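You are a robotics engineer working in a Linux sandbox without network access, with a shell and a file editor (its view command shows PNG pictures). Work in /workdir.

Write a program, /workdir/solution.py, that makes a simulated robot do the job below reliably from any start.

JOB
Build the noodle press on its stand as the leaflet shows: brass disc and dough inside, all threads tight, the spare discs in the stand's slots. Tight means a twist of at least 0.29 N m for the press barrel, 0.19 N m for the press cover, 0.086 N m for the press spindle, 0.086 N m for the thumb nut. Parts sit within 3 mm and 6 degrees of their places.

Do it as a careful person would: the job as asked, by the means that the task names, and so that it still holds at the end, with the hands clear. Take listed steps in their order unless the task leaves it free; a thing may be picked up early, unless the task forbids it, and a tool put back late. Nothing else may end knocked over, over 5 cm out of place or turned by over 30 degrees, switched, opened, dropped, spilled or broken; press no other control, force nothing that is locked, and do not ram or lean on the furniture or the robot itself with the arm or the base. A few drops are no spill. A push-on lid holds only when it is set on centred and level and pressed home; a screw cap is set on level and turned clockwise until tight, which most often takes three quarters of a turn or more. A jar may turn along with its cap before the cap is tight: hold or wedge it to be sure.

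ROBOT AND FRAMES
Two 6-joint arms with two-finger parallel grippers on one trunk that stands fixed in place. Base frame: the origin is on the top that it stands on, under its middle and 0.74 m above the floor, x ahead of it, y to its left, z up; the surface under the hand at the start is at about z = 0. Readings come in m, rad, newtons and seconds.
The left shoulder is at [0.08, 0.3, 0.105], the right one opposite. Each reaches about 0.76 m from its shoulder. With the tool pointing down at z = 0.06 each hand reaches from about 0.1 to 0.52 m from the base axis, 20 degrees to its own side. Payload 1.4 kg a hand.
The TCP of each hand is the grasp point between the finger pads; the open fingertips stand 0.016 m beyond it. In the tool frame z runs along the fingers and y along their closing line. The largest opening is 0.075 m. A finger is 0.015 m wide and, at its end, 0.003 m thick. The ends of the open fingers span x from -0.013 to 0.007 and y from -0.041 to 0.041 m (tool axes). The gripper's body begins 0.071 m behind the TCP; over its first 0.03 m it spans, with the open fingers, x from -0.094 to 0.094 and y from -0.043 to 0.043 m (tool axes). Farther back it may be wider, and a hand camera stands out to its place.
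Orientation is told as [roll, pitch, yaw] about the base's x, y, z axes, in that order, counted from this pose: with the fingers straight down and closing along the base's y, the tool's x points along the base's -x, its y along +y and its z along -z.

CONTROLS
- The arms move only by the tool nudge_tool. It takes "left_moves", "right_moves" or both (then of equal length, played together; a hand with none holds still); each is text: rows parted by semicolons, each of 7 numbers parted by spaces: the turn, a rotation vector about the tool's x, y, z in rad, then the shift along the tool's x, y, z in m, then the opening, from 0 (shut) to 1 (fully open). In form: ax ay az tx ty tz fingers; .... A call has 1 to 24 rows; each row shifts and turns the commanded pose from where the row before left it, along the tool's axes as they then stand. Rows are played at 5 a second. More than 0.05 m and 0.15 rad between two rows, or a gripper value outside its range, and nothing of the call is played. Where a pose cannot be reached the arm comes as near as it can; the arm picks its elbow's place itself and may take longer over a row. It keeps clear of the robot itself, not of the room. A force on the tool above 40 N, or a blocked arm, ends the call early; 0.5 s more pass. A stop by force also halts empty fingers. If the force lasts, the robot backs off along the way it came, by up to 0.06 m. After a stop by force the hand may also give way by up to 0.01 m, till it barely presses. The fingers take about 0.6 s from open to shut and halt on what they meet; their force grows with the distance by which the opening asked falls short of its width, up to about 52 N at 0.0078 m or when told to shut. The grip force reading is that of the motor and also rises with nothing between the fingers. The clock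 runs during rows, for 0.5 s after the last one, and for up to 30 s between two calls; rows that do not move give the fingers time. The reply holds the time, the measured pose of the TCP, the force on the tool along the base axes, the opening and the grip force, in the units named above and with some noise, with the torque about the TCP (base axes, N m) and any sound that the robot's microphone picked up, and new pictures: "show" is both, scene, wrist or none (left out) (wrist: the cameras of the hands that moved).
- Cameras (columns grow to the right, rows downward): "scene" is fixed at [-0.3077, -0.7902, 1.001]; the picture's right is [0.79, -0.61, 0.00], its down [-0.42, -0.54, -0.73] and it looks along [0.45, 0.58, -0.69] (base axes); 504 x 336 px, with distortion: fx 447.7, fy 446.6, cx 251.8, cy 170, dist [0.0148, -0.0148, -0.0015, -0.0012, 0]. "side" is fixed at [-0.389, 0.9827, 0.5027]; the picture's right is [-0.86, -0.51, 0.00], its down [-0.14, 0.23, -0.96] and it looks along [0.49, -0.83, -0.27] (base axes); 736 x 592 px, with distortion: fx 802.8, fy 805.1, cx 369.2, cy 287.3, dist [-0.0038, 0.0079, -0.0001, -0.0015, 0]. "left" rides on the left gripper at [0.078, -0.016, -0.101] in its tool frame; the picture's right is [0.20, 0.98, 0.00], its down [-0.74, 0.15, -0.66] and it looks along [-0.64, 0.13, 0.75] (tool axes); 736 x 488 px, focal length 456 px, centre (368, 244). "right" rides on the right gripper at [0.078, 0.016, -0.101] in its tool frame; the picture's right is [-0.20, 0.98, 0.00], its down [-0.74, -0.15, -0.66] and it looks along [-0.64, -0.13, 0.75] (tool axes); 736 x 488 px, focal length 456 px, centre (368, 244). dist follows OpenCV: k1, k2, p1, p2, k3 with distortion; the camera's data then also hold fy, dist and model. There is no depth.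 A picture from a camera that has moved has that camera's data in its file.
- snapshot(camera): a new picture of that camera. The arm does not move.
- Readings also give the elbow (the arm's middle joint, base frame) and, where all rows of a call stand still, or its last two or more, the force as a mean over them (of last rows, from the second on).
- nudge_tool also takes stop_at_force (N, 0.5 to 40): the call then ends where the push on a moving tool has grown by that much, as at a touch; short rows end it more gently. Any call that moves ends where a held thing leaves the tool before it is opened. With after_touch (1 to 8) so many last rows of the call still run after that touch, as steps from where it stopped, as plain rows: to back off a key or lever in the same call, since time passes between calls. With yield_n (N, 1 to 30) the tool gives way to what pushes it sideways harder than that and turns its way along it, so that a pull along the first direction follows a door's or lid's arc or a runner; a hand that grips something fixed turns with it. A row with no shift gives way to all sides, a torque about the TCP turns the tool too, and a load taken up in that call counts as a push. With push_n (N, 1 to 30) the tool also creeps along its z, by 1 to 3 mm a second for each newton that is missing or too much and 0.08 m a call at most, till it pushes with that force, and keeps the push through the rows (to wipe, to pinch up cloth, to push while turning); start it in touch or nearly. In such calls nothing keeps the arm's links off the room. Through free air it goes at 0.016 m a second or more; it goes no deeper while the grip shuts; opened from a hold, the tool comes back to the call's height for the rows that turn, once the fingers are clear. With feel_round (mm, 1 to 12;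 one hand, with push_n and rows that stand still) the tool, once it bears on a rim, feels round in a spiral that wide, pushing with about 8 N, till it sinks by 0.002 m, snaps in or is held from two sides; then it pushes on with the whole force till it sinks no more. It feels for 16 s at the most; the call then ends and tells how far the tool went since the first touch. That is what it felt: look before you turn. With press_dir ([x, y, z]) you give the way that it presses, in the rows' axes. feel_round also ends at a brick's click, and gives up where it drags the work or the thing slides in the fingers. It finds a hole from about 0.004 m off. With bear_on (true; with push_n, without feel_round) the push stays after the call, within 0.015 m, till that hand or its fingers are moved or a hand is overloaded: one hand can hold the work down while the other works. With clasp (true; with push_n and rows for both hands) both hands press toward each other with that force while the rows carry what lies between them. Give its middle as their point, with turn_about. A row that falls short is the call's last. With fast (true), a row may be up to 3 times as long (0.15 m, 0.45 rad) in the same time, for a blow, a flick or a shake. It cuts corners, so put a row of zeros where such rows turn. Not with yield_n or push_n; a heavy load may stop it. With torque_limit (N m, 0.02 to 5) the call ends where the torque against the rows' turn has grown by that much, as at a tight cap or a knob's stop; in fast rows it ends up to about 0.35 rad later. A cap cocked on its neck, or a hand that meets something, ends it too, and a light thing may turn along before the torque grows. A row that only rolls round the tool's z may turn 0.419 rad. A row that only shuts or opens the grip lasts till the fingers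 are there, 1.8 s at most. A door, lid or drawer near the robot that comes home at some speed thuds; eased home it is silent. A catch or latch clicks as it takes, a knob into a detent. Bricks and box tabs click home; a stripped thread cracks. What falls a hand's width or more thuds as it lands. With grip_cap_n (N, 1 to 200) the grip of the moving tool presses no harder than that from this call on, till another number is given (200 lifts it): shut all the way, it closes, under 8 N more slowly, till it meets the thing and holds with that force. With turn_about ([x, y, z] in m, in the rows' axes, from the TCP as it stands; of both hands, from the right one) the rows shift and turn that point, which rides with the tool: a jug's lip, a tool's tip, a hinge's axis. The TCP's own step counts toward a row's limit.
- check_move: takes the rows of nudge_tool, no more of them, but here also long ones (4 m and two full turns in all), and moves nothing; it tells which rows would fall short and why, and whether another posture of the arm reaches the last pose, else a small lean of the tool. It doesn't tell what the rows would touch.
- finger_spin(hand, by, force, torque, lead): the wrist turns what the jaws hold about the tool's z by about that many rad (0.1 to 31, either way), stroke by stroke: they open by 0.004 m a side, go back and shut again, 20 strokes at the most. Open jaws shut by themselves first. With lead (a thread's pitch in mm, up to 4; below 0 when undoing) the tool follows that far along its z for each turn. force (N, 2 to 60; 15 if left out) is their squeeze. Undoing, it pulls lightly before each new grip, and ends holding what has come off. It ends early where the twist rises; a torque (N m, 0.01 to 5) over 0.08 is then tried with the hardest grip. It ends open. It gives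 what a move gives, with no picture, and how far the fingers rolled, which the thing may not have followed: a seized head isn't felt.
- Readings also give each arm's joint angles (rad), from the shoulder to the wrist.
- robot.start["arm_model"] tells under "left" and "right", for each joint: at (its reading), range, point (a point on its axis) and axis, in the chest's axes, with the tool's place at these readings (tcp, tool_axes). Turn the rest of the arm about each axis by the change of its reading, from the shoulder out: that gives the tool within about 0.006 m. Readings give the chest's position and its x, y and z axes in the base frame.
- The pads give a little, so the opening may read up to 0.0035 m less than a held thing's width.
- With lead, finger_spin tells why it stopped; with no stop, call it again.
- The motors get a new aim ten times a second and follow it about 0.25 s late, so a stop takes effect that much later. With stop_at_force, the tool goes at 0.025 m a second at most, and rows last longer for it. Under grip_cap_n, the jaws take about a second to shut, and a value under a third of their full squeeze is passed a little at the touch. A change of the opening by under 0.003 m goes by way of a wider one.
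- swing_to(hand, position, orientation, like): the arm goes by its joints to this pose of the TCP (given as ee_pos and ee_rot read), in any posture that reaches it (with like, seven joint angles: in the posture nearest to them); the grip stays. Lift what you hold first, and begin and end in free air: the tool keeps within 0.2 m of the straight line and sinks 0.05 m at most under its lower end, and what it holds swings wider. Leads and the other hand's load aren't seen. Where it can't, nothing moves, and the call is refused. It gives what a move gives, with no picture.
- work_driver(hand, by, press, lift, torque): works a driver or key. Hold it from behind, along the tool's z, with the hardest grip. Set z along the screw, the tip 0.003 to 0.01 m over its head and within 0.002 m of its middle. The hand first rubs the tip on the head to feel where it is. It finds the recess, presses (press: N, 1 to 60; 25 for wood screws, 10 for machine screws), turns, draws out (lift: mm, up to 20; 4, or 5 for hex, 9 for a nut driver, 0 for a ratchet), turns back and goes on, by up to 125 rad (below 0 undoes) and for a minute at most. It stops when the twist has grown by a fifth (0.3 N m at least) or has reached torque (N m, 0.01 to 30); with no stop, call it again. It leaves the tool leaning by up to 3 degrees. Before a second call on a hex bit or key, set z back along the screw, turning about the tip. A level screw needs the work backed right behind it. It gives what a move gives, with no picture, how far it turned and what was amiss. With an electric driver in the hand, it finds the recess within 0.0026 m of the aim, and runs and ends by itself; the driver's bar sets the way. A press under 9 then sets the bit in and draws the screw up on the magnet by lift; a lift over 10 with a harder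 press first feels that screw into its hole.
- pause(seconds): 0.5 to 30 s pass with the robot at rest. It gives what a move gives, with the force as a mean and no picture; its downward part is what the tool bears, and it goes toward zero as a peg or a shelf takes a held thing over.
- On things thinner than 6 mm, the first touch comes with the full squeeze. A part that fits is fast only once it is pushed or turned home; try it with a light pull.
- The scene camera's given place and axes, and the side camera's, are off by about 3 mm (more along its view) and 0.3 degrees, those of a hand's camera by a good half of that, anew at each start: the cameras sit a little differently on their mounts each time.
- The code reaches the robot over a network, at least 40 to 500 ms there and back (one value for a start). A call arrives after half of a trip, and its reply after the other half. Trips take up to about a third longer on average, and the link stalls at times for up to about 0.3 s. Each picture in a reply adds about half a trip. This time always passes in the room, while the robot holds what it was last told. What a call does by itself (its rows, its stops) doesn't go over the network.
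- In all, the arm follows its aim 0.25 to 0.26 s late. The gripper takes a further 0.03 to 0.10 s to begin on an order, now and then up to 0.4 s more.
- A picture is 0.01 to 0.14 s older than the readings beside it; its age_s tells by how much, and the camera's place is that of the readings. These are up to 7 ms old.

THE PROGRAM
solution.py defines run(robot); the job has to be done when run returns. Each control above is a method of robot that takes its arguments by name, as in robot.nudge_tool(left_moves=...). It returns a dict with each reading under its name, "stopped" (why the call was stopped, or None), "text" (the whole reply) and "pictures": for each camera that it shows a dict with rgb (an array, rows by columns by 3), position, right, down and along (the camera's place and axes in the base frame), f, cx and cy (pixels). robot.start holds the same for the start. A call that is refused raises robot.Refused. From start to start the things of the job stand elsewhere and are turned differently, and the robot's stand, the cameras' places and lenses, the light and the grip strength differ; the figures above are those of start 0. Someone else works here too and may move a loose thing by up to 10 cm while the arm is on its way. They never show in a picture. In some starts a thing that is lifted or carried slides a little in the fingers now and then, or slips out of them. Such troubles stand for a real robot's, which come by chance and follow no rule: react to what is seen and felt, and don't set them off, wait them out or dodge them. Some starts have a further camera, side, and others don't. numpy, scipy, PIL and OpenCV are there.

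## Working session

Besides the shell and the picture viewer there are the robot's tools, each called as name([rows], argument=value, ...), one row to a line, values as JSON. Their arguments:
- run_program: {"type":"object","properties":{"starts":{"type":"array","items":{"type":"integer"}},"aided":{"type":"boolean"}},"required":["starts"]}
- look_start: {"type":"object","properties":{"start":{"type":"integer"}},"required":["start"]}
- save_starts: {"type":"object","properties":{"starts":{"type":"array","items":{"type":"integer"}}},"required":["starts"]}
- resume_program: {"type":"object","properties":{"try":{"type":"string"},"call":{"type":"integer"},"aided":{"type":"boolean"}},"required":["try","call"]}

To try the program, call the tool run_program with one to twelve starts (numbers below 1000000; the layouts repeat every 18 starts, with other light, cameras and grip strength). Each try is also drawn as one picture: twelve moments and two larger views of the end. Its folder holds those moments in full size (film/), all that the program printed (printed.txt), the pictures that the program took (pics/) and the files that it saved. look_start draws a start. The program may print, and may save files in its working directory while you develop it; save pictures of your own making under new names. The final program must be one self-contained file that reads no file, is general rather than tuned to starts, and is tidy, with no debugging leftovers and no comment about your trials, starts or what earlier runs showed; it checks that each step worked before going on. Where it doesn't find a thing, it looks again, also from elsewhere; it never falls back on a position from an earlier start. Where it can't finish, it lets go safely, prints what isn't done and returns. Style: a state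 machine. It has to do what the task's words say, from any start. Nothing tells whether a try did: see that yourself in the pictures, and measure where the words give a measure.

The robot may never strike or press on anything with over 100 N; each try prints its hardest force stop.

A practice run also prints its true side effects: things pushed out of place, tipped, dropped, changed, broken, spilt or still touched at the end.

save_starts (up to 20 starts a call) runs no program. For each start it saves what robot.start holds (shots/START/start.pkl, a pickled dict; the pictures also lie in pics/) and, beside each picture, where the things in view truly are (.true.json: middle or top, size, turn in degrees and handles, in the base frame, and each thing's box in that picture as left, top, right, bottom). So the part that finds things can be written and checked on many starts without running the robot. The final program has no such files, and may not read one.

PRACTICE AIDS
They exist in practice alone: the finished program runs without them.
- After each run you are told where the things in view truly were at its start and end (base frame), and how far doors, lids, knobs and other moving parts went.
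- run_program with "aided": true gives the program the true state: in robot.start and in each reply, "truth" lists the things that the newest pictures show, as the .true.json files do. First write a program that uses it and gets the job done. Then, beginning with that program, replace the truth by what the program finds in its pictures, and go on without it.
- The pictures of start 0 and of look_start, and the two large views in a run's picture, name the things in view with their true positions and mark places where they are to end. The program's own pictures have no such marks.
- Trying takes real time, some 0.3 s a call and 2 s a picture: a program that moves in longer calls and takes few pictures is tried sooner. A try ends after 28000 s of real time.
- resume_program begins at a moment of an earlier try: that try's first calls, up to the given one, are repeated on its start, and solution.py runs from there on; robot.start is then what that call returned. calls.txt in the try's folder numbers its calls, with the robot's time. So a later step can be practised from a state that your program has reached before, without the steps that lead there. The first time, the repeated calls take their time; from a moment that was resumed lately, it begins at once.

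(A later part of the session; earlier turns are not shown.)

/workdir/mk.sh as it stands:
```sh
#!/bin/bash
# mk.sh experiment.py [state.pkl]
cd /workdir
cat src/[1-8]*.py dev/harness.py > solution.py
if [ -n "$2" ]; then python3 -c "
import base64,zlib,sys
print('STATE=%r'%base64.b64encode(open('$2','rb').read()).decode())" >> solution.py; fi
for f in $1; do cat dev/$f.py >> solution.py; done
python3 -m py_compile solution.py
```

```bash
cd /workdir && cat dev/y8b.py dev/y8.py dev/y1.py dev/harness.py && ./mk.sh "y8b y8" && cat dev/L.sh
```

```text
DROPS=(BARREL,DOUGH,PISTON,COVER,SPINDLE,HANDLE,NUT); SKIP=SPARES
# forced drops: each listed part is dropped once at a random row
RNG=np.random.default_rng(); DROP={}; _send2=Arm.send
def drop_send(s,commands,**k):
    n=s.load
    if n in DROP and DROP[n]>0 and STATE_[0] in('pick','carry','regrip','aim'):
        if DROP[n]>len(commands): DROP[n]-=len(commands); return _send2(s,commands,**k)
        i,DROP[n]=DROP[n],0; c=[0]; old=globals()['row']; w=s.width
        def row2(a,b,o):
            c[0]+=1; return old(a,b,w+0.02 if c[0]>=i else o)
        globals()['row']=row2; s.load=None
        try: _send2(s,list(commands[:i+2]),**k)
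        finally: globals()['row']=old
        s.halted(); s.opening=min(w+0.02,FULL_OPENING); _send2(s,[s.aim]*2); s.opening=0; _send2(s,[s.aim]*2); s.load=n; s.gripped=1; dbg('DROPPED',n)
        raise Setback('dropped')
    return _send2(s,commands,**k)
Arm.send=drop_send
_choose=Job.choose_step
def drop_hook(job,state):
    if state.__name__=='wake':
        for n in DROPS: DROP[n]=int(RNG.integers(5,26))
        STEPS[:]=[s for s in STEPS if s.name not in SKIP]
    if job.step and (job.setbacks>3 or job.states>44) and state.__name__ not in('recover','choose_step','finish'):
        dbg('GAVE UP',job.step.name); print('GAVE UP',job.step.name)
        if job.step.name in(RING,BARREL,COVER,SPINDLE) or job.arm.load: raise RuntimeError('BUDGET')
        STEPS.remove(job.step); job.room.lost.pop(job.step.name,None); job.setbacks=0; job.states=0; job.skip=True; raise Skip()
class Skip(Exception): pass
_run=Job.run
def run2(job,state):
    while True:
        try: return _run(job,state)
        except Skip: state=job.choose_step
Job.run=run2
HOOKS.append(drop_hook)
def lost_hook(job,state):
    if state.__name__=='choose_step' and job.step and job.step.name not in SPARES and job.step.name in P_.truth:
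        if norm(np.array(P_.truth[job.step.name]['centre'][:2])-job.room.stand[:2,3])>0.03: raise RuntimeError('LOST')
HOOKS.append(lost_hook)
def budget_hook(job,state):
    if job.setbacks>3 or job.states>40: raise RuntimeError('BUDGET')
HOOKS.append(budget_hook)
# ---- development harness ----
import pickle,base64,zlib,traceback,time,os
np.set_printoptions(precision=2,suppress=True,linewidth=200)
U=np.array([MM]*3+[DEG]*3)
class Proxy:
    def __init__(s,r,n=0): s.r=r;s.start=r.start;s.Refused=r.Refused;s.n=n;s.t=r.start.get('time',0);s.truth={};s.note(r.start)
    def note(s,x):
        s.t=x.get('time',s.t)
        for t in x.get('truth') or []:
            o=s.truth.get(t['name']); s.truth[t['name']]=t
            if o and not (JOB[0] and JOB[0].step and JOB[0].step.name==t['name'] and STATE_[0]!='pick') and 'pakoda' not in t['name'] and norm(np.subtract(o['centre'],t['centre']))>0.0035: dbg('  !! MOVED',t['name'],o['centre'],t['centre'],t['yaw'],t['tilt'])
    def __getattr__(s,k):
        f=getattr(s.r,k)
        def g(**a):
            x=f(**a);s.n+=1;s.note(x);s.last=x
            for line in x.get('text','').split('\n'):
                if k!='check_move' and any(w in line.lower() for w in('sound','heard','stopp','short','reach','clear of')): dbg('  !!',line[:300])
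            return x
        return g
P_=None;JOB=[None];BUSY=set();LOG=[];SHOWN=[0]
def dbg(*a):
    LOG.append('%4d %5.0f '%(P_.n,P_.t)+' '.join('%.2f'%x if isinstance(x,(float,np.floating)) else str(x) for x in a))
    open('log.txt','a').write(LOG[-1]+'\n')
def show(tag,views,items,size=None):
    ims=[]
    sh,pl=items[0]; pts=apply(pl,sh.rows[:,:3]); c=(pts.max(0)+pts.min(0))/2; rad=size or max(norm(pts-c,axis=1).max()*1.5,0.035)
    for v in views[-3:]:
        r=rad*v.focal[0]/norm(c-v.eye); sc=160/r; u=v.project(c)
        M=np.array([[sc,0,160-sc*u[0]],[0,sc,160-sc*u[1]]]); im=cv2.warpAffine(np.ascontiguousarray(v.rgb[:,:,::-1]),M,(320,320),flags=cv2.INTER_CUBIC)
        for k,(s,p) in enumerate(items):
            q,_=v.contour(s,p); q=q[v.sees(q,items[:k]+items[k+1:])]
            for w in v.project(q)*sc+M[:,2]: cv2.circle(im,(int(round(w[0])),int(round(w[1]))),1,[(0,255,0),(255,0,255),(255,255,0)][k%3],-1)
        im=np.ascontiguousarray(im[::-1,::-1]); cv2.putText(im,'%d %s'%(P_.n,tag),(3,14),0,0.5,(0,0,255),1); ims.append(im)
    SHOWN[0]+=1; cv2.imwrite('d%04d_%03d_%s.jpg'%(P_.n,SHOWN[0],tag),np.hstack(ims))
def keep(tag,views,extra):
    o=[]
    for v in views:
        o.append((cv2.imencode('.jpg',v.rgb,[1,97])[1],cv2.imencode('.png',v.free)[1],v.camera,v.focal,v.centre,v.lens))
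    seen={}; flatten(JOB[0],seen)
    pickle.dump((o,extra,zlib.compress(pickle.dumps((P_.n,seen,id(JOB[0]),STATE_[0],P_.truth)))),open('k_%s_%d.pkl'%(tag,P_.n),'wb'))
def kept(path):
    o,extra,blob=pickle.load(open(path,'rb')); V=[]
    for r,f,*rest in o:
        v=View.__new__(View); v.rgb=cv2.imdecode(r,1); v.free=cv2.imdecode(f,0); v.camera,v.focal,v.centre,v.lens=rest; v.edge_maps={}; V.append(v)
    job=restore(blob)[0]
    for v in V: v.blockers=[max(job.arms,key=lambda a:norm(apply(a.tool,a.mount[:3,3])-v.eye)*(1 if a is job.arm else 0.001)).body()] if job.arm else []
    return V,extra,job,pickle.loads(zlib.decompress(blob))[-1]
STATE_=['']
import io
CLS={c.__name__:c for c in(Job,Worker,Room,Eyes,Planner,Calibration)}
def flatten(o,seen):
    if o is P_: return ('@',)
    if isinstance(o,Step): return ('@step',o.name)
    if isinstance(o,Kind): return ('@kind',[k for k in KINDS if KINDS[k] is o][0])
    if isinstance(o,Grip): return ('@grip',tuple(o))
    if type(o).__name__ in CLS:
        if id(o) not in seen: seen[id(o)]=None; seen[id(o)]=(type(o).__name__,{k:flatten(v,seen) for k,v in o.__dict__.items()})
        return ('@obj',id(o))
    if isinstance(o,dict): return {k:flatten(v,seen) for k,v in o.items() if k!='pictures'}
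    if isinstance(o,(list,tuple)): return [flatten(v,seen) for v in o]
    return o
def inflate(seen,root):
    objs={i:CLS[c].__new__(CLS[c]) for i,(c,d) in seen.items()}
    def f(o):
        if isinstance(o,tuple): return P_ if o[0]=='@' else [s for s in STEPS if s.name==o[1]][0] if o[0]=='@step' else KINDS[o[1]] if o[0]=='@kind' else Grip(*o[1]) if o[0]=='@grip' else objs[o[1]]
        if isinstance(o,dict): return {k:f(v) for k,v in o.items()}
        return [f(v) for v in o] if isinstance(o,list) else o
    for i,(c,d) in seen.items(): objs[i].__dict__.update(DEFAULTS.get(c,{})); objs[i].__dict__.update(f(d))
    return objs[root]
DEFAULTS={}
HOOKS=[]
def mark(job,state):
    JOB[0]=job; STATE_[0]=state.__name__; seen={}; flatten(job,seen)
    dbg('==',state.__name__,job.step and job.step.name,'real %.0f'%(time.time()-T0))
    if state.__name__ not in('find','wake'): open('state_%d.pkl'%P_.n,'wb').write(zlib.compress(pickle.dumps((P_.n,seen,id(job),state.__name__,P_.truth))))
    for h in HOOKS: h(job,state)
def restore(blob):
    n,seen,root,name,truth=pickle.loads(zlib.decompress(blob))
    if P_: P_.n=n; P_.truth={**truth,**P_.truth}
    job=inflate(seen,root); return job,getattr(job,name)
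def tell(*names):
    o=[]
    for n in names:
        t=P_.truth.get(n)
        if t: o+=[n[-7:],(np.array(t['centre'][:2]+t['foot_top_z'])*1e3).round().astype(int),'yaw %d tilt %d'%(t['yaw'],t['tilt'])]
    if o: dbg('  TRUTH',*o)
T0=time.time()
SENT=[];_send=Arm.send
def send_(s,commands,**k):
    before=s.angles
    try: return _send(s,commands,**k)
    finally:
        with open('sent.pkl','ab') as f: pickle.dump((P_.n,s.hand,getattr(s,'load',None),STATE_[0],np.array(commands),before,s.angles,s.aim,{q:s.reply[s.hand+'_'+q] for q in('wrist_force','torque','grip_width','grasp_force')}),f)
Arm.send=send_
def run(robot):
    global P_
    P_=Proxy(robot)
    try:
        if 'STATE' in globals(): job,state=restore(base64.b64decode(STATE))
        else: job=Job(P_); state=job.wake
        job.run(state)
    except Exception: dbg(traceback.format_exc()); print(LOG[-1][-200:])
    dbg('real',time.time()-T0,'cpu',time.process_time())
#!/bin/bash
# L.sh run : compact log after each drop
awk '/DROPPED|SETBACK/{on=1} /choose_step/{if(on)print "   --done"; on=0} on' runs/$1/log.txt | grep -v " cal \| way \|creep\|aligned\|MOVED\|  sight \|== recover\|== find\|== carry\|SETBACK dropped\| stand \|leaflet\|guard\|== pick\|== insert\|s stand\|sighted\|TRUTH.*stand\|twist\|gauge\| stroke \|== screw" | sed 's/np.float64//; s/array//; s/ real [0-9]*//; s/\([0-9]\.[0-9][0-9]\)[0-9]*/\1/g; s/  */ /g' | cut -d' ' -f2,4- | cut -c1-${2:-110}
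```

run_program(starts=[162,164,167,169,171,173,177,179], aided=true)

```text
start 162: the program ran to its end; ended at 1696 s after 904 calls; force stops 0; side effects: wj sev barrel was dropped, not set down; wj sev spindle was dropped, not set down; wj sev cover was dropped, not set down; picture: runs/037_start162/film.png
truly, at the start (base frame, m): six-sided ring middle [0.361, 0.138, 0.02], turned 96.0 degrees; brass disc middle [0.3, 0.065, 0.021], turned -90.0 degrees; steel disc middle [0.201, -0.13, 0.035], turned 180.0 degrees; copper disc middle [0.201, -0.07, 0.035], turned 180.0 degrees; black disc middle [0.201, -0.1, 0.035], turned 180.0 degrees; dough roll middle [0.164, -0.029, 0.04], turned 9.0 degrees; piston middle [0.335, 0.242, 0.012], turned -42.0 degrees; cross handle middle [0.245, -0.355, 0.025], turned 0.0 degrees; press barrel middle [0.232, 0.253, 0.043], turned 74.0 degrees; press cover middle [0.147, -0.206, 0.021], turned -12.0 degrees; press spindle middle [0.375, -0.355, 0.064], turned -90.0 degrees; thumb nut middle [0.206, -0.308, 0.022], turned 70.0 degrees; egg pakoda middle [0.394, 0.371, 0.025], turned -60.0 degrees; red chutney pot middle [0.478, 0.371, 0.026], turned -90.0 degrees; egg pakoda middle [0.318, 0.371, 0.025], turned 160.0 degrees; platter middle [0.4, 0.41, 0.006], turned -90.0 degrees
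truly, at the end (base frame, m): six-sided ring middle [0.33, -0.075, 0.046], turned 86.0 degrees; steel disc middle [0.201, -0.13, 0.035], turned 180.0 degrees; copper disc middle [0.201, -0.07, 0.035], turned 180.0 degrees; black disc middle [0.201, -0.1, 0.035], turned 180.0 degrees; dough roll middle [0.329, -0.076, 0.071], turned -18.0 degrees; piston middle [0.33, -0.075, 0.11], turned -97.0 degrees; cross handle middle [0.245, -0.355, 0.025], turned 0.0 degrees; press barrel middle [0.33, -0.075, 0.085], turned -81.0 degrees; press cover middle [0.33, -0.075, 0.129], turned -150.0 degrees; press spindle middle [0.43, -0.197, 0.015], turned -177.0 degrees; thumb nut middle [0.206, -0.308, 0.022], turned 70.0 degrees; egg pakoda middle [0.318, 0.371, 0.025], turned 160.0 degrees; egg pakoda middle [0.394, 0.371, 0.025], turned -60.0 degrees; egg pakoda middle [0.318, 0.449, 0.025], turned 90.0 degrees; platter middle [0.4, 0.41, 0.006], turned -90.0 degrees; egg pakoda middle [0.394, 0.449, 0.025], turned -130.0 degrees
Setback in carry: dropped
Setback in aim: dropped
Setback in check: the piston doesn't sit in its place
Setback in carry: dropped
Setback in take_stance: the press cover isn't on its thread
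Setback in carry: dropped
Setback in find: the press spindle isn't in sight
Setback in find: the press spindle isn't in sight
Setback in find: the press spindle isn't in sight
GAVE UP press spindle
.name in(RING,BARREL,COVER,SPINDLE) or job.arm.load: raise RuntimeError('BUDGET')
                                                                    ^^^^^^^^^^^^^^^^^^^^^^^^^^^^
RuntimeError: BUDGET

start 164: the program ran to its end; ended at 2144 s after 1412 calls; force stops 0; side effects: wj sev nut was dropped, not set down; wj sev cover was dropped, not set down; wj sev barrel was dropped, not set down; picture: runs/037_start164/film.png
truly, at the start (base frame, m): six-sided ring middle [0.184, 0.2, 0.015], turned -94.0 degrees; brass disc middle [0.35, 0.115, 0.021], turned -90.0 degrees; steel disc middle [0.251, -0.08, 0.035], turned 180.0 degrees; copper disc middle [0.251, -0.02, 0.035], turned 180.0 degrees; black disc middle [0.251, -0.05, 0.035], turned 180.0 degrees; dough roll middle [0.162, 0.038, 0.019], turned -93.0 degrees; piston middle [0.279, 0.092, 0.024], turned -27.0 degrees; cross handle middle [0.295, -0.305, 0.025], turned 0.0 degrees; press barrel middle [0.251, 0.295, 0.043], turned -42.0 degrees; press cover middle [0.158, -0.124, 0.013], turned -123.0 degrees; press spindle middle [0.425, -0.305, 0.064], turned -90.0 degrees; thumb nut middle [0.387, -0.255, 0.022], turned 178.0 degrees; egg pakoda middle [0.368, 0.421, 0.025], turned 160.0 degrees; egg pakoda middle [0.444, 0.421, 0.025], turned -60.0 degrees; red chutney pot middle [0.528, 0.421, 0.026], turned -90.0 degrees; platter middle [0.45, 0.46, 0.006], turned -90.0 degrees
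truly, at the end (base frame, m): six-sided ring middle [0.38, -0.025, 0.046], turned -154.0 degrees; brass disc middle [0.38, -0.025, 0.042], turned 94.0 degrees; copper disc middle [0.251, -0.016, 0.035], turned -121.0 degrees; black disc middle [0.25, -0.033, 0.034], turned -84.0 degrees; dough roll middle [0.38, -0.025, 0.071], turned -109.0 degrees; piston middle [0.379, -0.025, 0.11], turned -26.0 degrees; cross handle middle [0.379, -0.025, 0.209], turned 129.0 degrees; press barrel middle [0.38, -0.025, 0.085], turned -43.0 degrees; press cover middle [0.38, -0.025, 0.13], turned 158.0 degrees; press spindle middle [0.38, -0.025, 0.174], turned -53.0 degrees; thumb nut middle [0.413, -0.189, 0.022], turned -169.0 degrees; egg pakoda middle [0.368, 0.421, 0.025], turned 160.0 degrees; press stand middle [0.379, -0.07, 0.031], turned -91.0 degrees; egg pakoda middle [0.444, 0.421, 0.025], turned -60.0 degrees; bamboo parts board middle [0.34, -0.05, 0.02], turned -90.0 degrees; noodle press leaflet middle [0.594, -0.004, 0.133], turned -87.0 degrees
Setback in carry: dropped
Setback in start_over: the press barrel doesn't take its thread
Setback in carry: dropped
Setback in carry: dropped
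Setback in carry: dropped
Setback in carry: dropped
Setback in regrip: dropped
Setback in carry: stopped in row 11 (right hand): the held thing left the tool; the commanded pose is now the measured one
                         ~~~~~~~~~~~~~~~~~~^^
  File "solution.py", line 1872, in grasp
    place = self.room.places[self.step.name]
            ~~~~~~~~~~~~~~~~^^^^^^^^^^^^^^^^
KeyError: 'thumb nut'

start 167: the program ran to its end; ended at 564 s after 381 calls; force stops 0; side effects: none; picture: runs/037_start167/film.png
truly, at the start (base frame, m): six-sided ring middle [0.171, 0.206, 0.008], turned 45.0 degrees; brass disc middle [0.35, 0.165, 0.021], turned -90.0 degrees; steel disc middle [0.251, -0.03, 0.035], turned 180.0 degrees; copper disc middle [0.251, 0.03, 0.035], turned 180.0 degrees; black disc middle [0.251, 0.0, 0.035], turned 180.0 degrees; dough roll middle [0.267, 0.112, 0.04], turned 144.0 degrees; piston middle [0.423, 0.35, 0.012], turned 149.0 degrees; cross handle middle [0.295, -0.255, 0.025], turned 0.0 degrees; press barrel middle [0.315, 0.379, 0.024], turned -175.0 degrees; press cover middle [0.499, -0.271, 0.013], turned -77.0 degrees; press spindle middle [0.425, -0.255, 0.064], turned -90.0 degrees; thumb nut middle [0.164, 0.001, 0.01], turned -176.0 degrees; egg pakoda middle [0.368, 0.471, 0.025], turned 160.0 degrees; egg pakoda middle [0.444, 0.471, 0.025], turned -60.0 degrees; red chutney pot middle [0.528, 0.471, 0.026], turned -90.0 degrees; platter middle [0.45, 0.51, 0.006], turned -90.0 degrees
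truly, at the end (base frame, m): six-sided ring middle [0.381, 0.026, 0.046], turned -30.0 degrees; brass disc middle [0.381, 0.026, 0.042], turned -105.0 degrees; steel disc middle [0.251, -0.03, 0.035], turned 180.0 degrees; copper disc middle [0.251, 0.03, 0.035], turned 180.0 degrees; black disc middle [0.251, 0.0, 0.035], turned 180.0 degrees; dough roll middle [0.267, 0.112, 0.04], turned 144.0 degrees; piston middle [0.423, 0.35, 0.012], turned 149.0 degrees; cross handle middle [0.295, -0.255, 0.025], turned 0.0 degrees; press barrel middle [0.119, 0.368, 0.023], turned 9.0 degrees; press cover middle [0.499, -0.271, 0.013], turned -77.0 degrees; press spindle middle [0.425, -0.255, 0.064], turned -90.0 degrees; thumb nut middle [0.164, 0.001, 0.01], turned -176.0 degrees; egg pakoda middle [0.368, 0.471, 0.025], turned 160.0 degrees; egg pakoda middle [0.368, 0.549, 0.025], turned 90.0 degrees; press stand middle [0.38, -0.02, 0.031], turned -90.0 degrees; egg pakoda middle [0.444, 0.471, 0.025], turned -60.0 degrees
Setback in carry: dropped
Setback in pick: the left arm fell short
Setback in pick: no hand can take the press barrel
Setback in pick: the left arm fell short
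GAVE UP press barrel
.name in(RING,BARREL,COVER,SPINDLE) or job.arm.load: raise RuntimeError('BUDGET')
                                                                    ^^^^^^^^^^^^^^^^^^^^^^^^^^^^
RuntimeError: BUDGET

start 169: the program ran to its end; ended at 2891 s after 1700 calls; force stops 0; side effects: wj sev dough was dropped, not set down; wj sev nut was dropped, not set down; wj sev barrel was dropped, not set down; wj sev cover was dropped, not set down; picture: runs/037_start169/film.png
truly, at the start (base frame, m): six-sided ring middle [0.204, 0.11, 0.018], turned -72.0 degrees; brass disc middle [0.35, 0.115, 0.021], turned -90.0 degrees; steel disc middle [0.251, -0.08, 0.035], turned 180.0 degrees; copper disc middle [0.251, -0.02, 0.035], turned 180.0 degrees; black disc middle [0.251, -0.05, 0.035], turned 180.0 degrees; dough roll middle [0.405, 0.178, 0.04], turned -19.0 degrees; piston middle [0.177, -0.091, 0.012], turned -18.0 degrees; cross handle middle [0.295, -0.305, 0.025], turned 0.0 degrees; press barrel middle [0.193, 0.269, 0.043], turned 60.0 degrees; press cover middle [0.487, -0.351, 0.019], turned 5.0 degrees; press spindle middle [0.425, -0.305, 0.064], turned -90.0 degrees; thumb nut middle [0.465, -0.185, 0.022], turned -173.0 degrees; egg pakoda middle [0.368, 0.421, 0.025], turned 160.0 degrees; egg pakoda middle [0.444, 0.421, 0.025], turned -60.0 degrees; red chutney pot middle [0.528, 0.421, 0.026], turned -90.0 degrees; platter middle [0.45, 0.46, 0.006], turned -90.0 degrees
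truly, at the end (base frame, m): six-sided ring middle [0.379, -0.026, 0.046], turned -96.0 degrees; brass disc middle [0.379, -0.026, 0.042], turned -111.0 degrees; steel disc middle [0.251, -0.08, 0.035], turned 180.0 degrees; copper disc middle [0.251, -0.02, 0.035], turned 180.0 degrees; black disc middle [0.251, -0.05, 0.035], turned 180.0 degrees; dough roll middle [0.378, -0.026, 0.071], turned -49.0 degrees; piston middle [0.379, -0.026, 0.11], turned 9.0 degrees; cross handle middle [0.142, -0.058, 0.005], turned 106.0 degrees; press barrel middle [0.379, -0.026, 0.085], turned -92.0 degrees; press cover middle [0.379, -0.026, 0.13], turned 81.0 degrees; press spindle middle [0.379, -0.026, 0.174], turned -50.0 degrees; thumb nut middle [0.136, -0.05, 0.023], turned 138.0 degrees; egg pakoda middle [0.368, 0.421, 0.025], turned 160.0 degrees; egg pakoda middle [0.444, 0.421, 0.025], turned -60.0 degrees; egg pakoda middle [0.368, 0.499, 0.025], turned 90.0 degrees; platter middle [0.45, 0.46, 0.006], turned -90.0 degrees
Setback in carry: dropped
Setback in carry: dropped
Setback in pick: dropped
Setback in carry: dropped
Setback in pick: the press cover lies the other way up
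Setback in pick: the press cover isn't where it was
Setback in pick: dropped
Setback in find: the press spindle isn't in sight
Setback in regrip: dropped
Setback in find: the cross handle isn't in sight
Setback in find: the cross handle isn't in sight
Setback in find: the cross handle isn't in sight
GAVE UP cross handle
Setback in aim: dropped
Setback in take_stance: the thumb nut isn't on its thread
Setback in pick: the thumb nut isn't where it was
Setback in pick: the thumb nut isn't where it was
GAVE UP thumb nut
The press is built.

start 171: the program ran to its end; ended at 769 s after 580 calls; force stops 0; side effects: none; picture: runs/037_start171/film.png
truly, at the start (base frame, m): six-sided ring middle [0.222, 0.198, 0.02], turned 30.0 degrees; brass disc middle [0.3, 0.065, 0.021], turned -90.0 degrees; steel disc middle [0.201, -0.13, 0.035], turned 180.0 degrees; copper disc middle [0.201, -0.07, 0.035], turned 180.0 degrees; black disc middle [0.201, -0.1, 0.035], turned 180.0 degrees; dough roll middle [0.13, -0.002, 0.028], turned -149.0 degrees; piston middle [0.388, 0.061, 0.024], turned -144.0 degrees; cross handle middle [0.245, -0.355, 0.025], turned 0.0 degrees; press barrel middle [0.316, 0.23, 0.043], turned -91.0 degrees; press cover middle [0.246, -0.29, 0.025], turned -156.0 degrees; press spindle middle [0.375, -0.355, 0.064], turned -90.0 degrees; thumb nut middle [0.395, -0.433, 0.01], turned 60.0 degrees; egg pakoda middle [0.394, 0.371, 0.025], turned -60.0 degrees; red chutney pot middle [0.478, 0.371, 0.026], turned -90.0 degrees; egg pakoda middle [0.318, 0.371, 0.025], turned 160.0 degrees; platter middle [0.4, 0.41, 0.006], turned -90.0 degrees
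truly, at the end (base frame, m): six-sided ring middle [0.313, -0.076, 0.053], turned 161.0 degrees; brass disc middle [0.312, -0.076, 0.049], turned 85.0 degrees; steel disc middle [0.201, -0.13, 0.035], turned 180.0 degrees; copper disc middle [0.201, -0.07, 0.035], turned 180.0 degrees; black disc middle [0.201, -0.1, 0.035], turned 180.0 degrees; dough roll middle [0.315, -0.075, 0.078], turned 10.0 degrees; piston middle [0.317, -0.076, 0.117], turned 47.0 degrees; cross handle middle [0.245, -0.355, 0.025], turned 0.0 degrees; press barrel middle [0.316, -0.076, 0.092], turned -104.0 degrees; press cover middle [0.319, -0.076, 0.136], turned -77.0 degrees; press spindle middle [0.375, -0.355, 0.064], turned -90.0 degrees; thumb nut middle [0.395, -0.433, 0.01], turned 60.0 degrees; press stand middle [0.33, -0.12, 0.031], turned -90.0 degrees; bamboo parts board middle [0.29, -0.1, 0.02], turned -90.0 degrees; noodle press leaflet middle [0.548, -0.151, 0.133], turned -90.0 degrees; egg pakoda middle [0.318, 0.371, 0.025], turned 160.0 degrees
Setback in carry: dropped
Setback in carry: dropped
Setback in aim: dropped
Setback in start_over: the press cover doesn't take its thread
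Setback in screw: stopped in row 1 (right hand): the held thing left the tool; the commanded pose is now the measured one
Setback in recover: stopped in row 1 (right hand): the held thing left the tool; the commanded pose is now the measured one
GAVE UP press cover
.name in(RING,BARREL,COVER,SPINDLE) or job.arm.load: raise RuntimeError('BUDGET')
                                                                    ^^^^^^^^^^^^^^^^^^^^^^^^^^^^
RuntimeError: BUDGET

start 173: the program ran to its end; ended at 424 s after 301 calls; force stops 0; side effects: none; picture: runs/037_start173/film.png
truly, at the start (base frame, m): six-sided ring middle [0.162, -0.003, 0.008], turned -85.0 degrees; brass disc middle [0.35, 0.115, 0.021], turned -90.0 degrees; steel disc middle [0.251, -0.08, 0.035], turned -180.0 degrees; copper disc middle [0.251, -0.02, 0.035], turned -180.0 degrees; black disc middle [0.251, -0.05, 0.035], turned -180.0 degrees; dough roll middle [0.186, 0.143, 0.028], turned -178.0 degrees; piston middle [0.22, 0.225, 0.024], turned -143.0 degrees; cross handle middle [0.295, -0.305, 0.025], turned 0.0 degrees; press barrel middle [0.331, 0.189, 0.055], turned 23.0 degrees; press cover middle [0.161, -0.082, 0.013], turned 160.0 degrees; press spindle middle [0.425, -0.305, 0.064], turned -90.0 degrees; thumb nut middle [0.238, -0.166, 0.022], turned 49.0 degrees; egg pakoda middle [0.368, 0.421, 0.025], turned 160.0 degrees; egg pakoda middle [0.444, 0.421, 0.025], turned -60.0 degrees; red chutney pot middle [0.528, 0.421, 0.026], turned -90.0 degrees; platter middle [0.45, 0.46, 0.006], turned -90.0 degrees
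truly, at the end (base frame, m): six-sided ring middle [0.381, -0.024, 0.046], turned -90.0 degrees; brass disc middle [0.381, -0.025, 0.042], turned -75.0 degrees; steel disc middle [0.251, -0.08, 0.035], turned 180.0 degrees; copper disc middle [0.251, -0.02, 0.035], turned -180.0 degrees; black disc middle [0.251, -0.05, 0.035], turned 180.0 degrees; dough roll middle [0.186, 0.143, 0.028], turned -178.0 degrees; piston middle [0.22, 0.225, 0.024], turned -143.0 degrees; cross handle middle [0.295, -0.305, 0.025], turned 0.0 degrees; press barrel middle [0.381, -0.024, 0.09], turned 61.0 degrees; press cover middle [0.161, -0.082, 0.013], turned 160.0 degrees; press spindle middle [0.425, -0.305, 0.064], turned -90.0 degrees; thumb nut middle [0.238, -0.166, 0.022], turned 49.0 degrees; egg pakoda middle [0.368, 0.421, 0.025], turned 160.0 degrees; egg pakoda middle [0.444, 0.421, 0.025], turned -60.0 degrees; egg pakoda middle [0.368, 0.499, 0.025], turned 90.0 degrees; platter middle [0.45, 0.46, 0.006], turned -90.0 degrees
Setback in pick: the press barrel isn't where it was
Setback in carry: dropped
Setback in take_stance: the press barrel isn't on its thread
Setback in find: the press barrel isn't in sight
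GAVE UP press barrel
.name in(RING,BARREL,COVER,SPINDLE) or job.arm.load: raise RuntimeError('BUDGET')
                                                                    ^^^^^^^^^^^^^^^^^^^^^^^^^^^^
RuntimeError: BUDGET

start 177: the program ran to its end; ended at 1670 s after 1073 calls; force stops 0; side effects: none; picture: runs/037_start177/film.png
truly, at the start (base frame, m): six-sided ring middle [0.262, 0.015, 0.02], turned -90.0 degrees; brass disc middle [0.35, 0.015, 0.021], turned -90.0 degrees; steel disc middle [0.251, -0.18, 0.035], turned -180.0 degrees; copper disc middle [0.251, -0.12, 0.035], turned -180.0 degrees; black disc middle [0.251, -0.15, 0.035], turned -180.0 degrees; dough roll middle [0.166, -0.06, 0.018], turned -91.0 degrees; piston middle [0.357, 0.186, 0.012], turned 158.0 degrees; cross handle middle [0.295, -0.405, 0.025], turned 0.0 degrees; press barrel middle [0.232, 0.095, 0.055], turned 81.0 degrees; press cover middle [0.177, -0.363, 0.013], turned -34.0 degrees; press spindle middle [0.425, -0.405, 0.064], turned -90.0 degrees; thumb nut middle [0.37, -0.359, 0.022], turned -94.0 degrees; egg pakoda middle [0.368, 0.321, 0.025], turned 160.0 degrees; egg pakoda middle [0.444, 0.321, 0.025], turned -60.0 degrees; platter middle [0.45, 0.36, 0.006], turned -90.0 degrees; egg pakoda middle [0.368, 0.399, 0.025], turned 90.0 degrees
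truly, at the end (base frame, m): six-sided ring middle [0.38, -0.125, 0.046], turned -94.0 degrees; brass disc middle [0.379, -0.126, 0.042], turned -109.0 degrees; steel disc middle [0.251, -0.177, 0.035], turned -127.0 degrees; copper disc middle [0.251, -0.12, 0.035], turned 180.0 degrees; black disc middle [0.251, -0.15, 0.035], turned 180.0 degrees; dough roll middle [0.378, -0.124, 0.071], turned 175.0 degrees; piston middle [0.38, -0.126, 0.11], turned 136.0 degrees; cross handle middle [0.289, -0.411, 0.025], turned 3.0 degrees; press barrel middle [0.38, -0.125, 0.085], turned -105.0 degrees; press cover middle [0.38, -0.125, 0.129], turned -34.0 degrees; press spindle middle [0.374, -0.385, 0.032], turned -158.0 degrees; thumb nut middle [0.371, -0.357, 0.022], turned -98.0 degrees; egg pakoda middle [0.368, 0.321, 0.025], turned 160.0 degrees; egg pakoda middle [0.368, 0.399, 0.025], turned 90.0 degrees; egg pakoda middle [0.444, 0.321, 0.025], turned -60.0 degrees; press stand middle [0.379, -0.17, 0.031], turned -91.0 degrees
Setback in pick: dropped
Setback in carry: dropped
Setback in pick: the dough roll has left the fingers
Setback in carry: dropped
Setback in carry: dropped
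Setback in carry: dropped
Setback in find: the press spindle isn't in sight
Setback in find: the press spindle isn't in sight
Setback in find: the press spindle isn't in sight
GAVE UP press spindle
.name in(RING,BARREL,COVER,SPINDLE) or job.arm.load: raise RuntimeError('BUDGET')
                                                                    ^^^^^^^^^^^^^^^^^^^^^^^^^^^^
RuntimeError: BUDGET

start 179: the program ran to its end; ended at 2989 s after 1455 calls; force stops 0; side effects: none; picture: runs/037_start179/film.png
truly, at the start (base frame, m): six-sided ring middle [0.273, 0.001, 0.02], turned -177.0 degrees; brass disc middle [0.35, 0.065, 0.021], turned -90.0 degrees; steel disc middle [0.251, -0.13, 0.035], turned 180.0 degrees; copper disc middle [0.251, -0.07, 0.035], turned 180.0 degrees; black disc middle [0.251, -0.1, 0.035], turned 180.0 degrees; dough roll middle [0.521, 0.151, 0.028], turned -145.0 degrees; piston middle [0.472, 0.225, 0.012], turned 25.0 degrees; cross handle middle [0.295, -0.355, 0.025], turned 0.0 degrees; press barrel middle [0.165, 0.004, 0.043], turned -126.0 degrees; press cover middle [0.331, -0.441, 0.013], turned 84.0 degrees; press spindle middle [0.425, -0.355, 0.064], turned -90.0 degrees; thumb nut middle [0.25, -0.413, 0.015], turned 164.0 degrees; egg pakoda middle [0.368, 0.371, 0.025], turned 160.0 degrees; egg pakoda middle [0.444, 0.371, 0.025], turned -60.0 degrees; platter middle [0.45, 0.41, 0.006], turned -90.0 degrees; red chutney pot middle [0.528, 0.371, 0.026], turned -90.0 degrees
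truly, at the end (base frame, m): six-sided ring middle [0.378, -0.075, 0.046], turned 145.0 degrees; brass disc middle [0.378, -0.075, 0.042], turned -110.0 degrees; steel disc middle [0.25, -0.13, 0.035], turned 180.0 degrees; copper disc middle [0.25, -0.07, 0.035], turned 180.0 degrees; black disc middle [0.25, -0.1, 0.035], turned 180.0 degrees; piston middle [0.378, -0.075, 0.11], turned -4.0 degrees; cross handle middle [0.294, -0.357, 0.025], turned 1.0 degrees; press barrel middle [0.378, -0.075, 0.085], turned 67.0 degrees; press cover middle [0.378, -0.075, 0.13], turned -6.0 degrees; press spindle middle [0.378, -0.075, 0.174], turned -55.0 degrees; thumb nut middle [0.378, -0.075, 0.224], turned -167.0 degrees; egg pakoda middle [0.368, 0.371, 0.025], turned 160.0 degrees; egg pakoda middle [0.444, 0.371, 0.025], turned -60.0 degrees; egg pakoda middle [0.368, 0.449, 0.025], turned 90.0 degrees; press stand middle [0.378, -0.12, 0.031], turned -91.0 degrees; platter middle [0.45, 0.41, 0.006], turned -90.0 degrees
Setback in pick: the six-sided ring isn't where it was
Setback in carry: dropped
Setback in carry: dropped
Setback in carry: dropped
Setback in carry: dropped
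Setback in pick: dropped
Setback in pick: dropped
Setback in find: the cross handle isn't in sight
Setback in find: the cross handle isn't in sight
Setback in find: the cross handle isn't in sight
GAVE UP cross handle
Setback in carry: dropped
The press is built.
```

```bash
cd /workdir && for r in 162 177; do echo "#### $r"; dev/L.sh 037_start$r 130 | awk '/DROPPED press spindle/{on=1} on' | head -32; done
```

```text
#### 162
602 DROPPED press spindle
613 candidate 0.12 [487.95 -31.57 15.89] 81.56
613 candidate 0.06 [394.74 -72.68 56.17] 80.49
613 candidate 0.06 [ 405.95 -225.71 9.63] 86.32
613 candidate 0.15 [ 442.97 -152.39 9.13] 83.27
613 candidate 0.10 [536.86 1.9 20.86] 79.39
613 candidate 0.11 [473.99 -22.18 17.77] 73.25
613 find press spindle 0.15 (([ 442.97, -152.39, 9.13]), (83.27))
613 TRUTH spindle [ 430 -197 -4 33] yaw -177 tilt 95
689 candidate 0.18 [510.07 63.26 20.33] 69.94
689 candidate 0.20 [503.15 386.8 21.4 ] 69.04
689 candidate 0.04 [ 402.52 -225.79 22. ] 81.86
689 candidate 0.14 [409.89 468.3 17.41] 73.66
689 candidate 0.18 [507.48 471.44 17.45] 70.14
689 candidate 0.17 [511.69 448.28 20.12] 72.97
689 find press spindle 0.20 (([503.15, 386.8 , 21.4 ]), (69.03))
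689 TRUTH spindle [ 430 -197 -4 33] yaw -177 tilt 95
700 candidate 0.18 [510.07 63.26 20.33] 69.94
700 candidate 0.04 [ 402.52 -225.79 22. ] 81.86
700 candidate 0.18 [510.45 469.9 15.81] 70.11
700 candidate 0.15 [519.42 70.8 18.7 ] 67.09
700 candidate 0.15 [513.73 71.51 22.81] 68.83
700 candidate 0.13 [506.54 440.75 23.88] 72.44
700 find press spindle 0.18 (([510.07, 63.26, 20.33]), (69.93))
700 TRUTH spindle [ 430 -197 -4 33] yaw -177 tilt 95
700 SETBACK the press spindle isn't in sight
713 candidate 0.14 [420.67 -78.99 43.89] 38.82
713 candidate 0.11 [487.43 -32.04 16.3 ] 81.61
713 candidate 0.03 [ 407. -224.26 15.11] 80.06
713 candidate 0.11 [536.96 1.49 21.97] 83.08
713 candidate 0.09 [450.97 -58.28 10.87] 86.46
713 candidate 0.02 [467.55 24.94 22.31] 80.49
#### 177
771 DROPPED press spindle
782 candidate 0.11 [ 404.69 -400.07 30.45] 76.80
782 candidate 0.11 [ 325.55 -369.02 22.87] 70.40
782 candidate 0.07 [ 418.24 -286.83 57.77] 88.32
782 candidate 0.05 [ 484.13 -213.12 19.82] 85.28
782 candidate 0.15 [ 400.65 -397.31 41.62] 74.24
782 candidate 0.11 [ 311.64 -353.37 38.8 ] 73.88
782 find press spindle 0.15 (([ 400.65, -397.31, 41.62]), (74.24))
782 TRUTH spindle [ 374 -385 4 61] yaw -158 tilt 107
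858 candidate 0.17 [557.89 349.51 15.62] 71.52
858 candidate 0.18 [562.5 414.23 18.36] 68.56
858 candidate 0.06 [427.13 394.84 78.66] 6.55
858 candidate 0.17 [461.75 411.09 17.14] 69.73
858 candidate 0.12 [ 400.68 -398.11 41.53] 76.37
858 candidate 0.11 [532.14 -38.46 17.26] 70.71
858 find press spindle 0.18 (([562.5 , 414.23, 18.36]), (68.56))
858 TRUTH spindle [ 374 -385 4 61] yaw -158 tilt 107
869 candidate 0.13 [426.87 382.02 44.52] 37.41
869 candidate 0.16 [561.39 301.44 19.85] 69.10
869 candidate 0.12 [ 400.68 -398.11 41.53] 76.37
869 candidate 0.11 [532.14 -38.46 17.26] 70.71
869 candidate 0.13 [545.54 -55.2 20.1 ] 72.30
869 candidate 0.16 [564.75 413.65 16.15] 69.08
869 find press spindle 0.16 (([564.75, 413.65, 16.15]), (69.08))
869 TRUTH spindle [ 374 -385 4 61] yaw -158 tilt 107
869 SETBACK the press spindle isn't in sight
882 candidate 0.16 [ 324.37 -365.68 28.43] 71.27
882 candidate 0.10 [ 404.37 -400.74 27.88] 85.04
882 candidate 0.10 [ 354.11 -387.87 21.99] 81.45
882 candidate 0.10 [ 320.65 -360.01 56.1 ] 44.53
882 candidate 0.07 [ 476.46 -216.97 25.3 ] 76.64
882 candidate 0.14 [ 327.09 -371.7 15.93] 75.71
```

```bash
cd /workdir && cat dev/h4.py dev/off.py; cat src/45_room.py
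```

```text
# cases of local searches: (run, state n, name, view calls, true centre, tilt)
from q8 import *
CAND=[]
def _d(*a):
    if 'candidate' in a[0]: CAND.append((a[1],pose(a[2]*MM)))
off.dbg=_d
def cases(pat):
    out=[]
    for r in sorted(glob.glob('runs/'+pat)):
        run=r[5:]; L=open(r+'/log.txt').read().split('\n'); rec=None; cals=[]; first=False; seen=set()
        for i,l in enumerate(L):
            if '== recover' in l or '== take_back' in l: rec=int(l[:4])
            if '== find' in l or ' square ' in l: cals=[]; first=True
            if ' cal ' in l: cals.append(int(l[:4]))
            m=re.search(r'\d find (.*?) -?\d\.\d\d',l)
            if m and rec and first and 'TRUTH' in L[i+1] and len(cals)<=3:
                first=False; t=[int(v) for v in re.findall(r'-?\d+',L[i+1][11:])]
                out.append((run,rec,m.group(1),list(cals),np.array([t[0],t[1],(t[2]+t[3])/2])*MM,t[5]))
    return out
def setup(c):
    run,rec,name,cals,centre,tl=c
    job,_=load(run,rec); T=pickle.loads(zlib.decompress(open('runs/%s/state_%d.pkl'%(run,rec),'rb').read()))[-1]
    if job.arm and job.arm.load: job.lose_load()
    if name in job.room.places: job.room.lose(name)
    ts=T['press stand']; true_stand=pose(np.array(ts['centre'])*[1,1,0]+.038*Z)@about(Z,(ts['yaw']+90)*DEG)@pose(.045*Y)
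    centre=apply(job.room.stand@inv(true_stand),centre)
    V=[view(run,n,job,0) for n in cals]
    return job,V,apply(job.room.lost[name],KINDS[name].middle)*[1,1,0],centre
if __name__=='__main__':
    C=cases(sys.argv[1])
    for c in C[int(sys.argv[2])::2]:
        job,V,spot,centre=setup(c); t=time.time(); job.eyes.thorough=True; r,p=job.eyes.find(c[2],V,spot+grid(1.5*TILE,TILE))
        e=norm(apply(p,KINDS[c[2]].middle)-centre)/MM if p is not None else 999
        f=max([0]+[r for r,p in CAND if norm(p[:3,3]-centre)>.015])
        print(c[0][-3:],c[1],c[2][-8:],len(V),'true tilt',c[5],'z%d'%(centre[2]/MM),'| rate %.2f false %.2f err %.0f tilt %.0f %s %.0fs'%(r,f,e,tilt(p)/DEG if p is not None else 0,'' if e<7 else 'BAD',time.time()-t),flush=True)
        CAND.clear()
# offline: from off import *; job,state=load('020_start34',582)
import glob,os,sys,time
os.chdir('/workdir'); sys.path.insert(0,'/workdir/dev')
_src=''.join(open(f).read() for f in sorted(glob.glob('src/[1-8]*.py'))+['dev/harness.py'])
open("/tmp/off_src.py","w").write(_src); exec(compile(_src,"/tmp/off_src.py",'exec'),globals())
def dbg(*a): print(' '.join('%.2f'%x if isinstance(x,(float,np.floating)) else str(x) for x in a))
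def show(*a,**k): pass
Arm.guarded=lambda s,p:False
def _follow(s,path): s.aim=path[-1]
_follow0=Arm.follow; Arm.follow=_follow
def load(run,n): return restore(open('runs/%s/state_%d.pkl'%(run,n),'rb').read())
def tell(*a): pass
# ---------------------------------------------------------------------------------------------
# What stands where, and the room that an arm takes up
# ---------------------------------------------------------------------------------------------

class Room:
    def __init__(self, board):
        self.board, self.stand = board, board @ STAND_ON_BOARD
        self.leaflets = [board @ pose([0.145, y, 0]) @ LEAFLET_LEAN for y in (-0.09, 0.09)]
        self.places = {name: board @ place for name, place in LAID_OUT.items()}
        self.lost = dict.fromkeys(LOOSE)  # the last pose, if any, of each part that has to be sought
        self.mounted = []

    def put(self, name, place):
        self.places[name] = place
        self.lost.pop(name, None)

    def lose(self, name):
        self.lost[name] = self.places.pop(name)

    def move_stand(self, move):
        self.stand = move @ self.stand
        self.places.update({name: move @ self.places[name] for name in self.mounted})

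    def thing(self, name):
        return KINDS[name].shape, self.places[name]

    def middle(self, name):
        return apply(self.places[name], KINDS[name].middle)

    def slabs(self):
        return [(BOARD, self.board), (STAND, self.stand)]

    def slots(self, name):
        """The poses in which a part can stand or lean in a slot."""
        leans = turn_about(-0.017 * Y, np.outer([-10, 0, 10], X) * DEG)
        return [slot @ lean for spare in SPARES if name in SPARES for lean in leans
                for slot in (self.board @ LAID_OUT[spare], self.stand @ SLOTS[spare])]

    def press(self, without=()):
        """The stand and what shows of the press so far."""
        return [(STAND, self.stand)] + [
            self.thing(name) for name, place in self.places.items()
            if norm((place - self.stand)[:2, 3]) < MM and name not in (*INNER, *without)]

    def things(self, without=()):
        return self.slabs() + [self.thing(name) for name in self.places if name not in without]

    def obstacles(self, without=()):
        return (self.things(without) + [(LEAFLET_ROOM, place) for place in self.leaflets]
                + [(POLE, np.eye(4)), (PLATTER, self.board), (TABLE, np.eye(4))])

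    def vacant(self, name, spot):
        """Whether a part's middle can be at this spot."""
        return all(shape.distance(apply(inv(place), spot)) > min(3 * MM, KINDS[name].middle[2] / 2)
                   for shape, place in self.things([name]) + [(PLATTER, self.board), (POLE, np.eye(4))])

    def ground(self, points):
        """The height of the table, the board or the stand under each point."""
        heights = np.zeros(points.shape[:-1])
        for shape, place in self.slabs():
            local = apply(inv(place), points)
            for prism in shape.prisms:
                heights[prism.beside(local) < 0] = place[2, 3] + prism.high
        return heights

    def lowered(self, kind, places):
        """A part's poses moved up or down until it touches the ground."""
        corners = apply(places, np.vstack([kind.corners, 0 * kind.middle, 2 * kind.middle]))
        return shifted(places, (self.ground(corners) - corners[..., 2]).max(-1)[..., None] * Z)

    def resting(self, kind, attitude, spots):
        """The poses of a part in this attitude, set down with its middle over each spot."""
        return self.lowered(kind, pose(spots) @ attitude @ pose(-kind.middle))

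    def levelled(self, kind, place):
        """The pose in which a part that leans a little comes to rest."""
        return self.lowered(kind, turn_about(apply(place, kind.middle), -lean_of(place)) @ place)


# Balls (x, y, z, radius) in the tool frame that cover a shut finger, and the rest of a right hand.
FINGER_BALLS = MM * np.array([
    [5, 1.5, 14.5, 1.5], [-6.5, 1.5, 14.5, 1.5], [5, 2.2, 5, 2.5], [4.5, 3, -5, 3.3],
    [4, 4, -15, 4.5], [2, 7, -28, 7.5], [0, 10, -42, 11], [-2, 13, -57, 16], [-13, 2, 6, 2.5],
    [-20, 3, -4, 3.3], [-7, 3, -4, 3.3], [-28, 4, -15, 4.5], [-11, 4, -15, 4.5], [-38, 6, -28, 7],
    [-18, 7, -30, 8], [-52, 8, -42, 9], [-26, 10, -43, 11], [-70, 11, -53, 13], [-88, 12, -61, 15],
    [-25, 13, -59, 15], [-48, 13, -59, 15]])
HAND_BALLS = MM * np.array(
    [[x, y, -81, 14] for x in (-6, -31, -57, -82) for y in (-31, 0, 31)]
    + [[10, 8, -118, 15], [35, 11, -116, 15], [60, 14, -113, 15], [86, 17, -110, 24],
       [-44, 0, -105, 38], [-80, 0, -100, 22], [-44, 0, -140, 37], [-44, 0, -175, 38]])
# The arm's balls: the two wrist motors, the forearm, and last the upper arm and the foot.
LINK_RADII = MM * np.array([41, 44, 42, 50, 60, 62, 48, 44, 44, 50, 52])
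UPRIGHT_LINKS = 5
# Roughly what the robot itself keeps between the hand and the upper arm.
GUARD_BALLS = MM * np.array([[-35, 0, -115, 85], [76, 20, -155, 25]])


def ball_gaps(centres, radii, other_centres, other_radii):
    apart = norm(centres[..., :, None, :] - other_centres[..., None, :, :], axis=-1)
    return (apart - radii[:, None] - other_radii).min((-1, -2))
```

```bash
cd /workdir && dev/L.sh 037_start164 150 | awk '/DROPPED thumb/{on=1} on' | head -50; tail -22 runs/037_start164/log.txt | cut -c1-150
```

```text
1410  2142 SETBACK stopped in row 11 (right hand): the held thing left the tool; the commanded pose is now the measured one
1410  2142 == recover thumb nut real 4904
1412  2144 == find thumb nut real 4907
1412  2144 == pick thumb nut real 4907
1412  2144 Traceback (most recent call last):
  File "solution.py", line 2412, in run
    job.run(state)
    ~~~~~~~^^^^^^^
  File "solution.py", line 2445, in run2
    try: return _run(job,state)
                ~~~~^^^^^^^^^^^
  File "solution.py", line 1964, in run
    state = state()
  File "solution.py", line 2006, in pick
    self.arm, self.grip, tool = self.planner.grasp()
                                ~~~~~~~~~~~~~~~~~~^^
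  File "solution.py", line 1872, in grasp
    place = self.room.places[self.step.name]
            ~~~~~~~~~~~~~~~~^^^^^^^^^^^^^^^^
KeyError: 'thumb nut'

1412  2144 real 4907.17 cpu 1227.51
```

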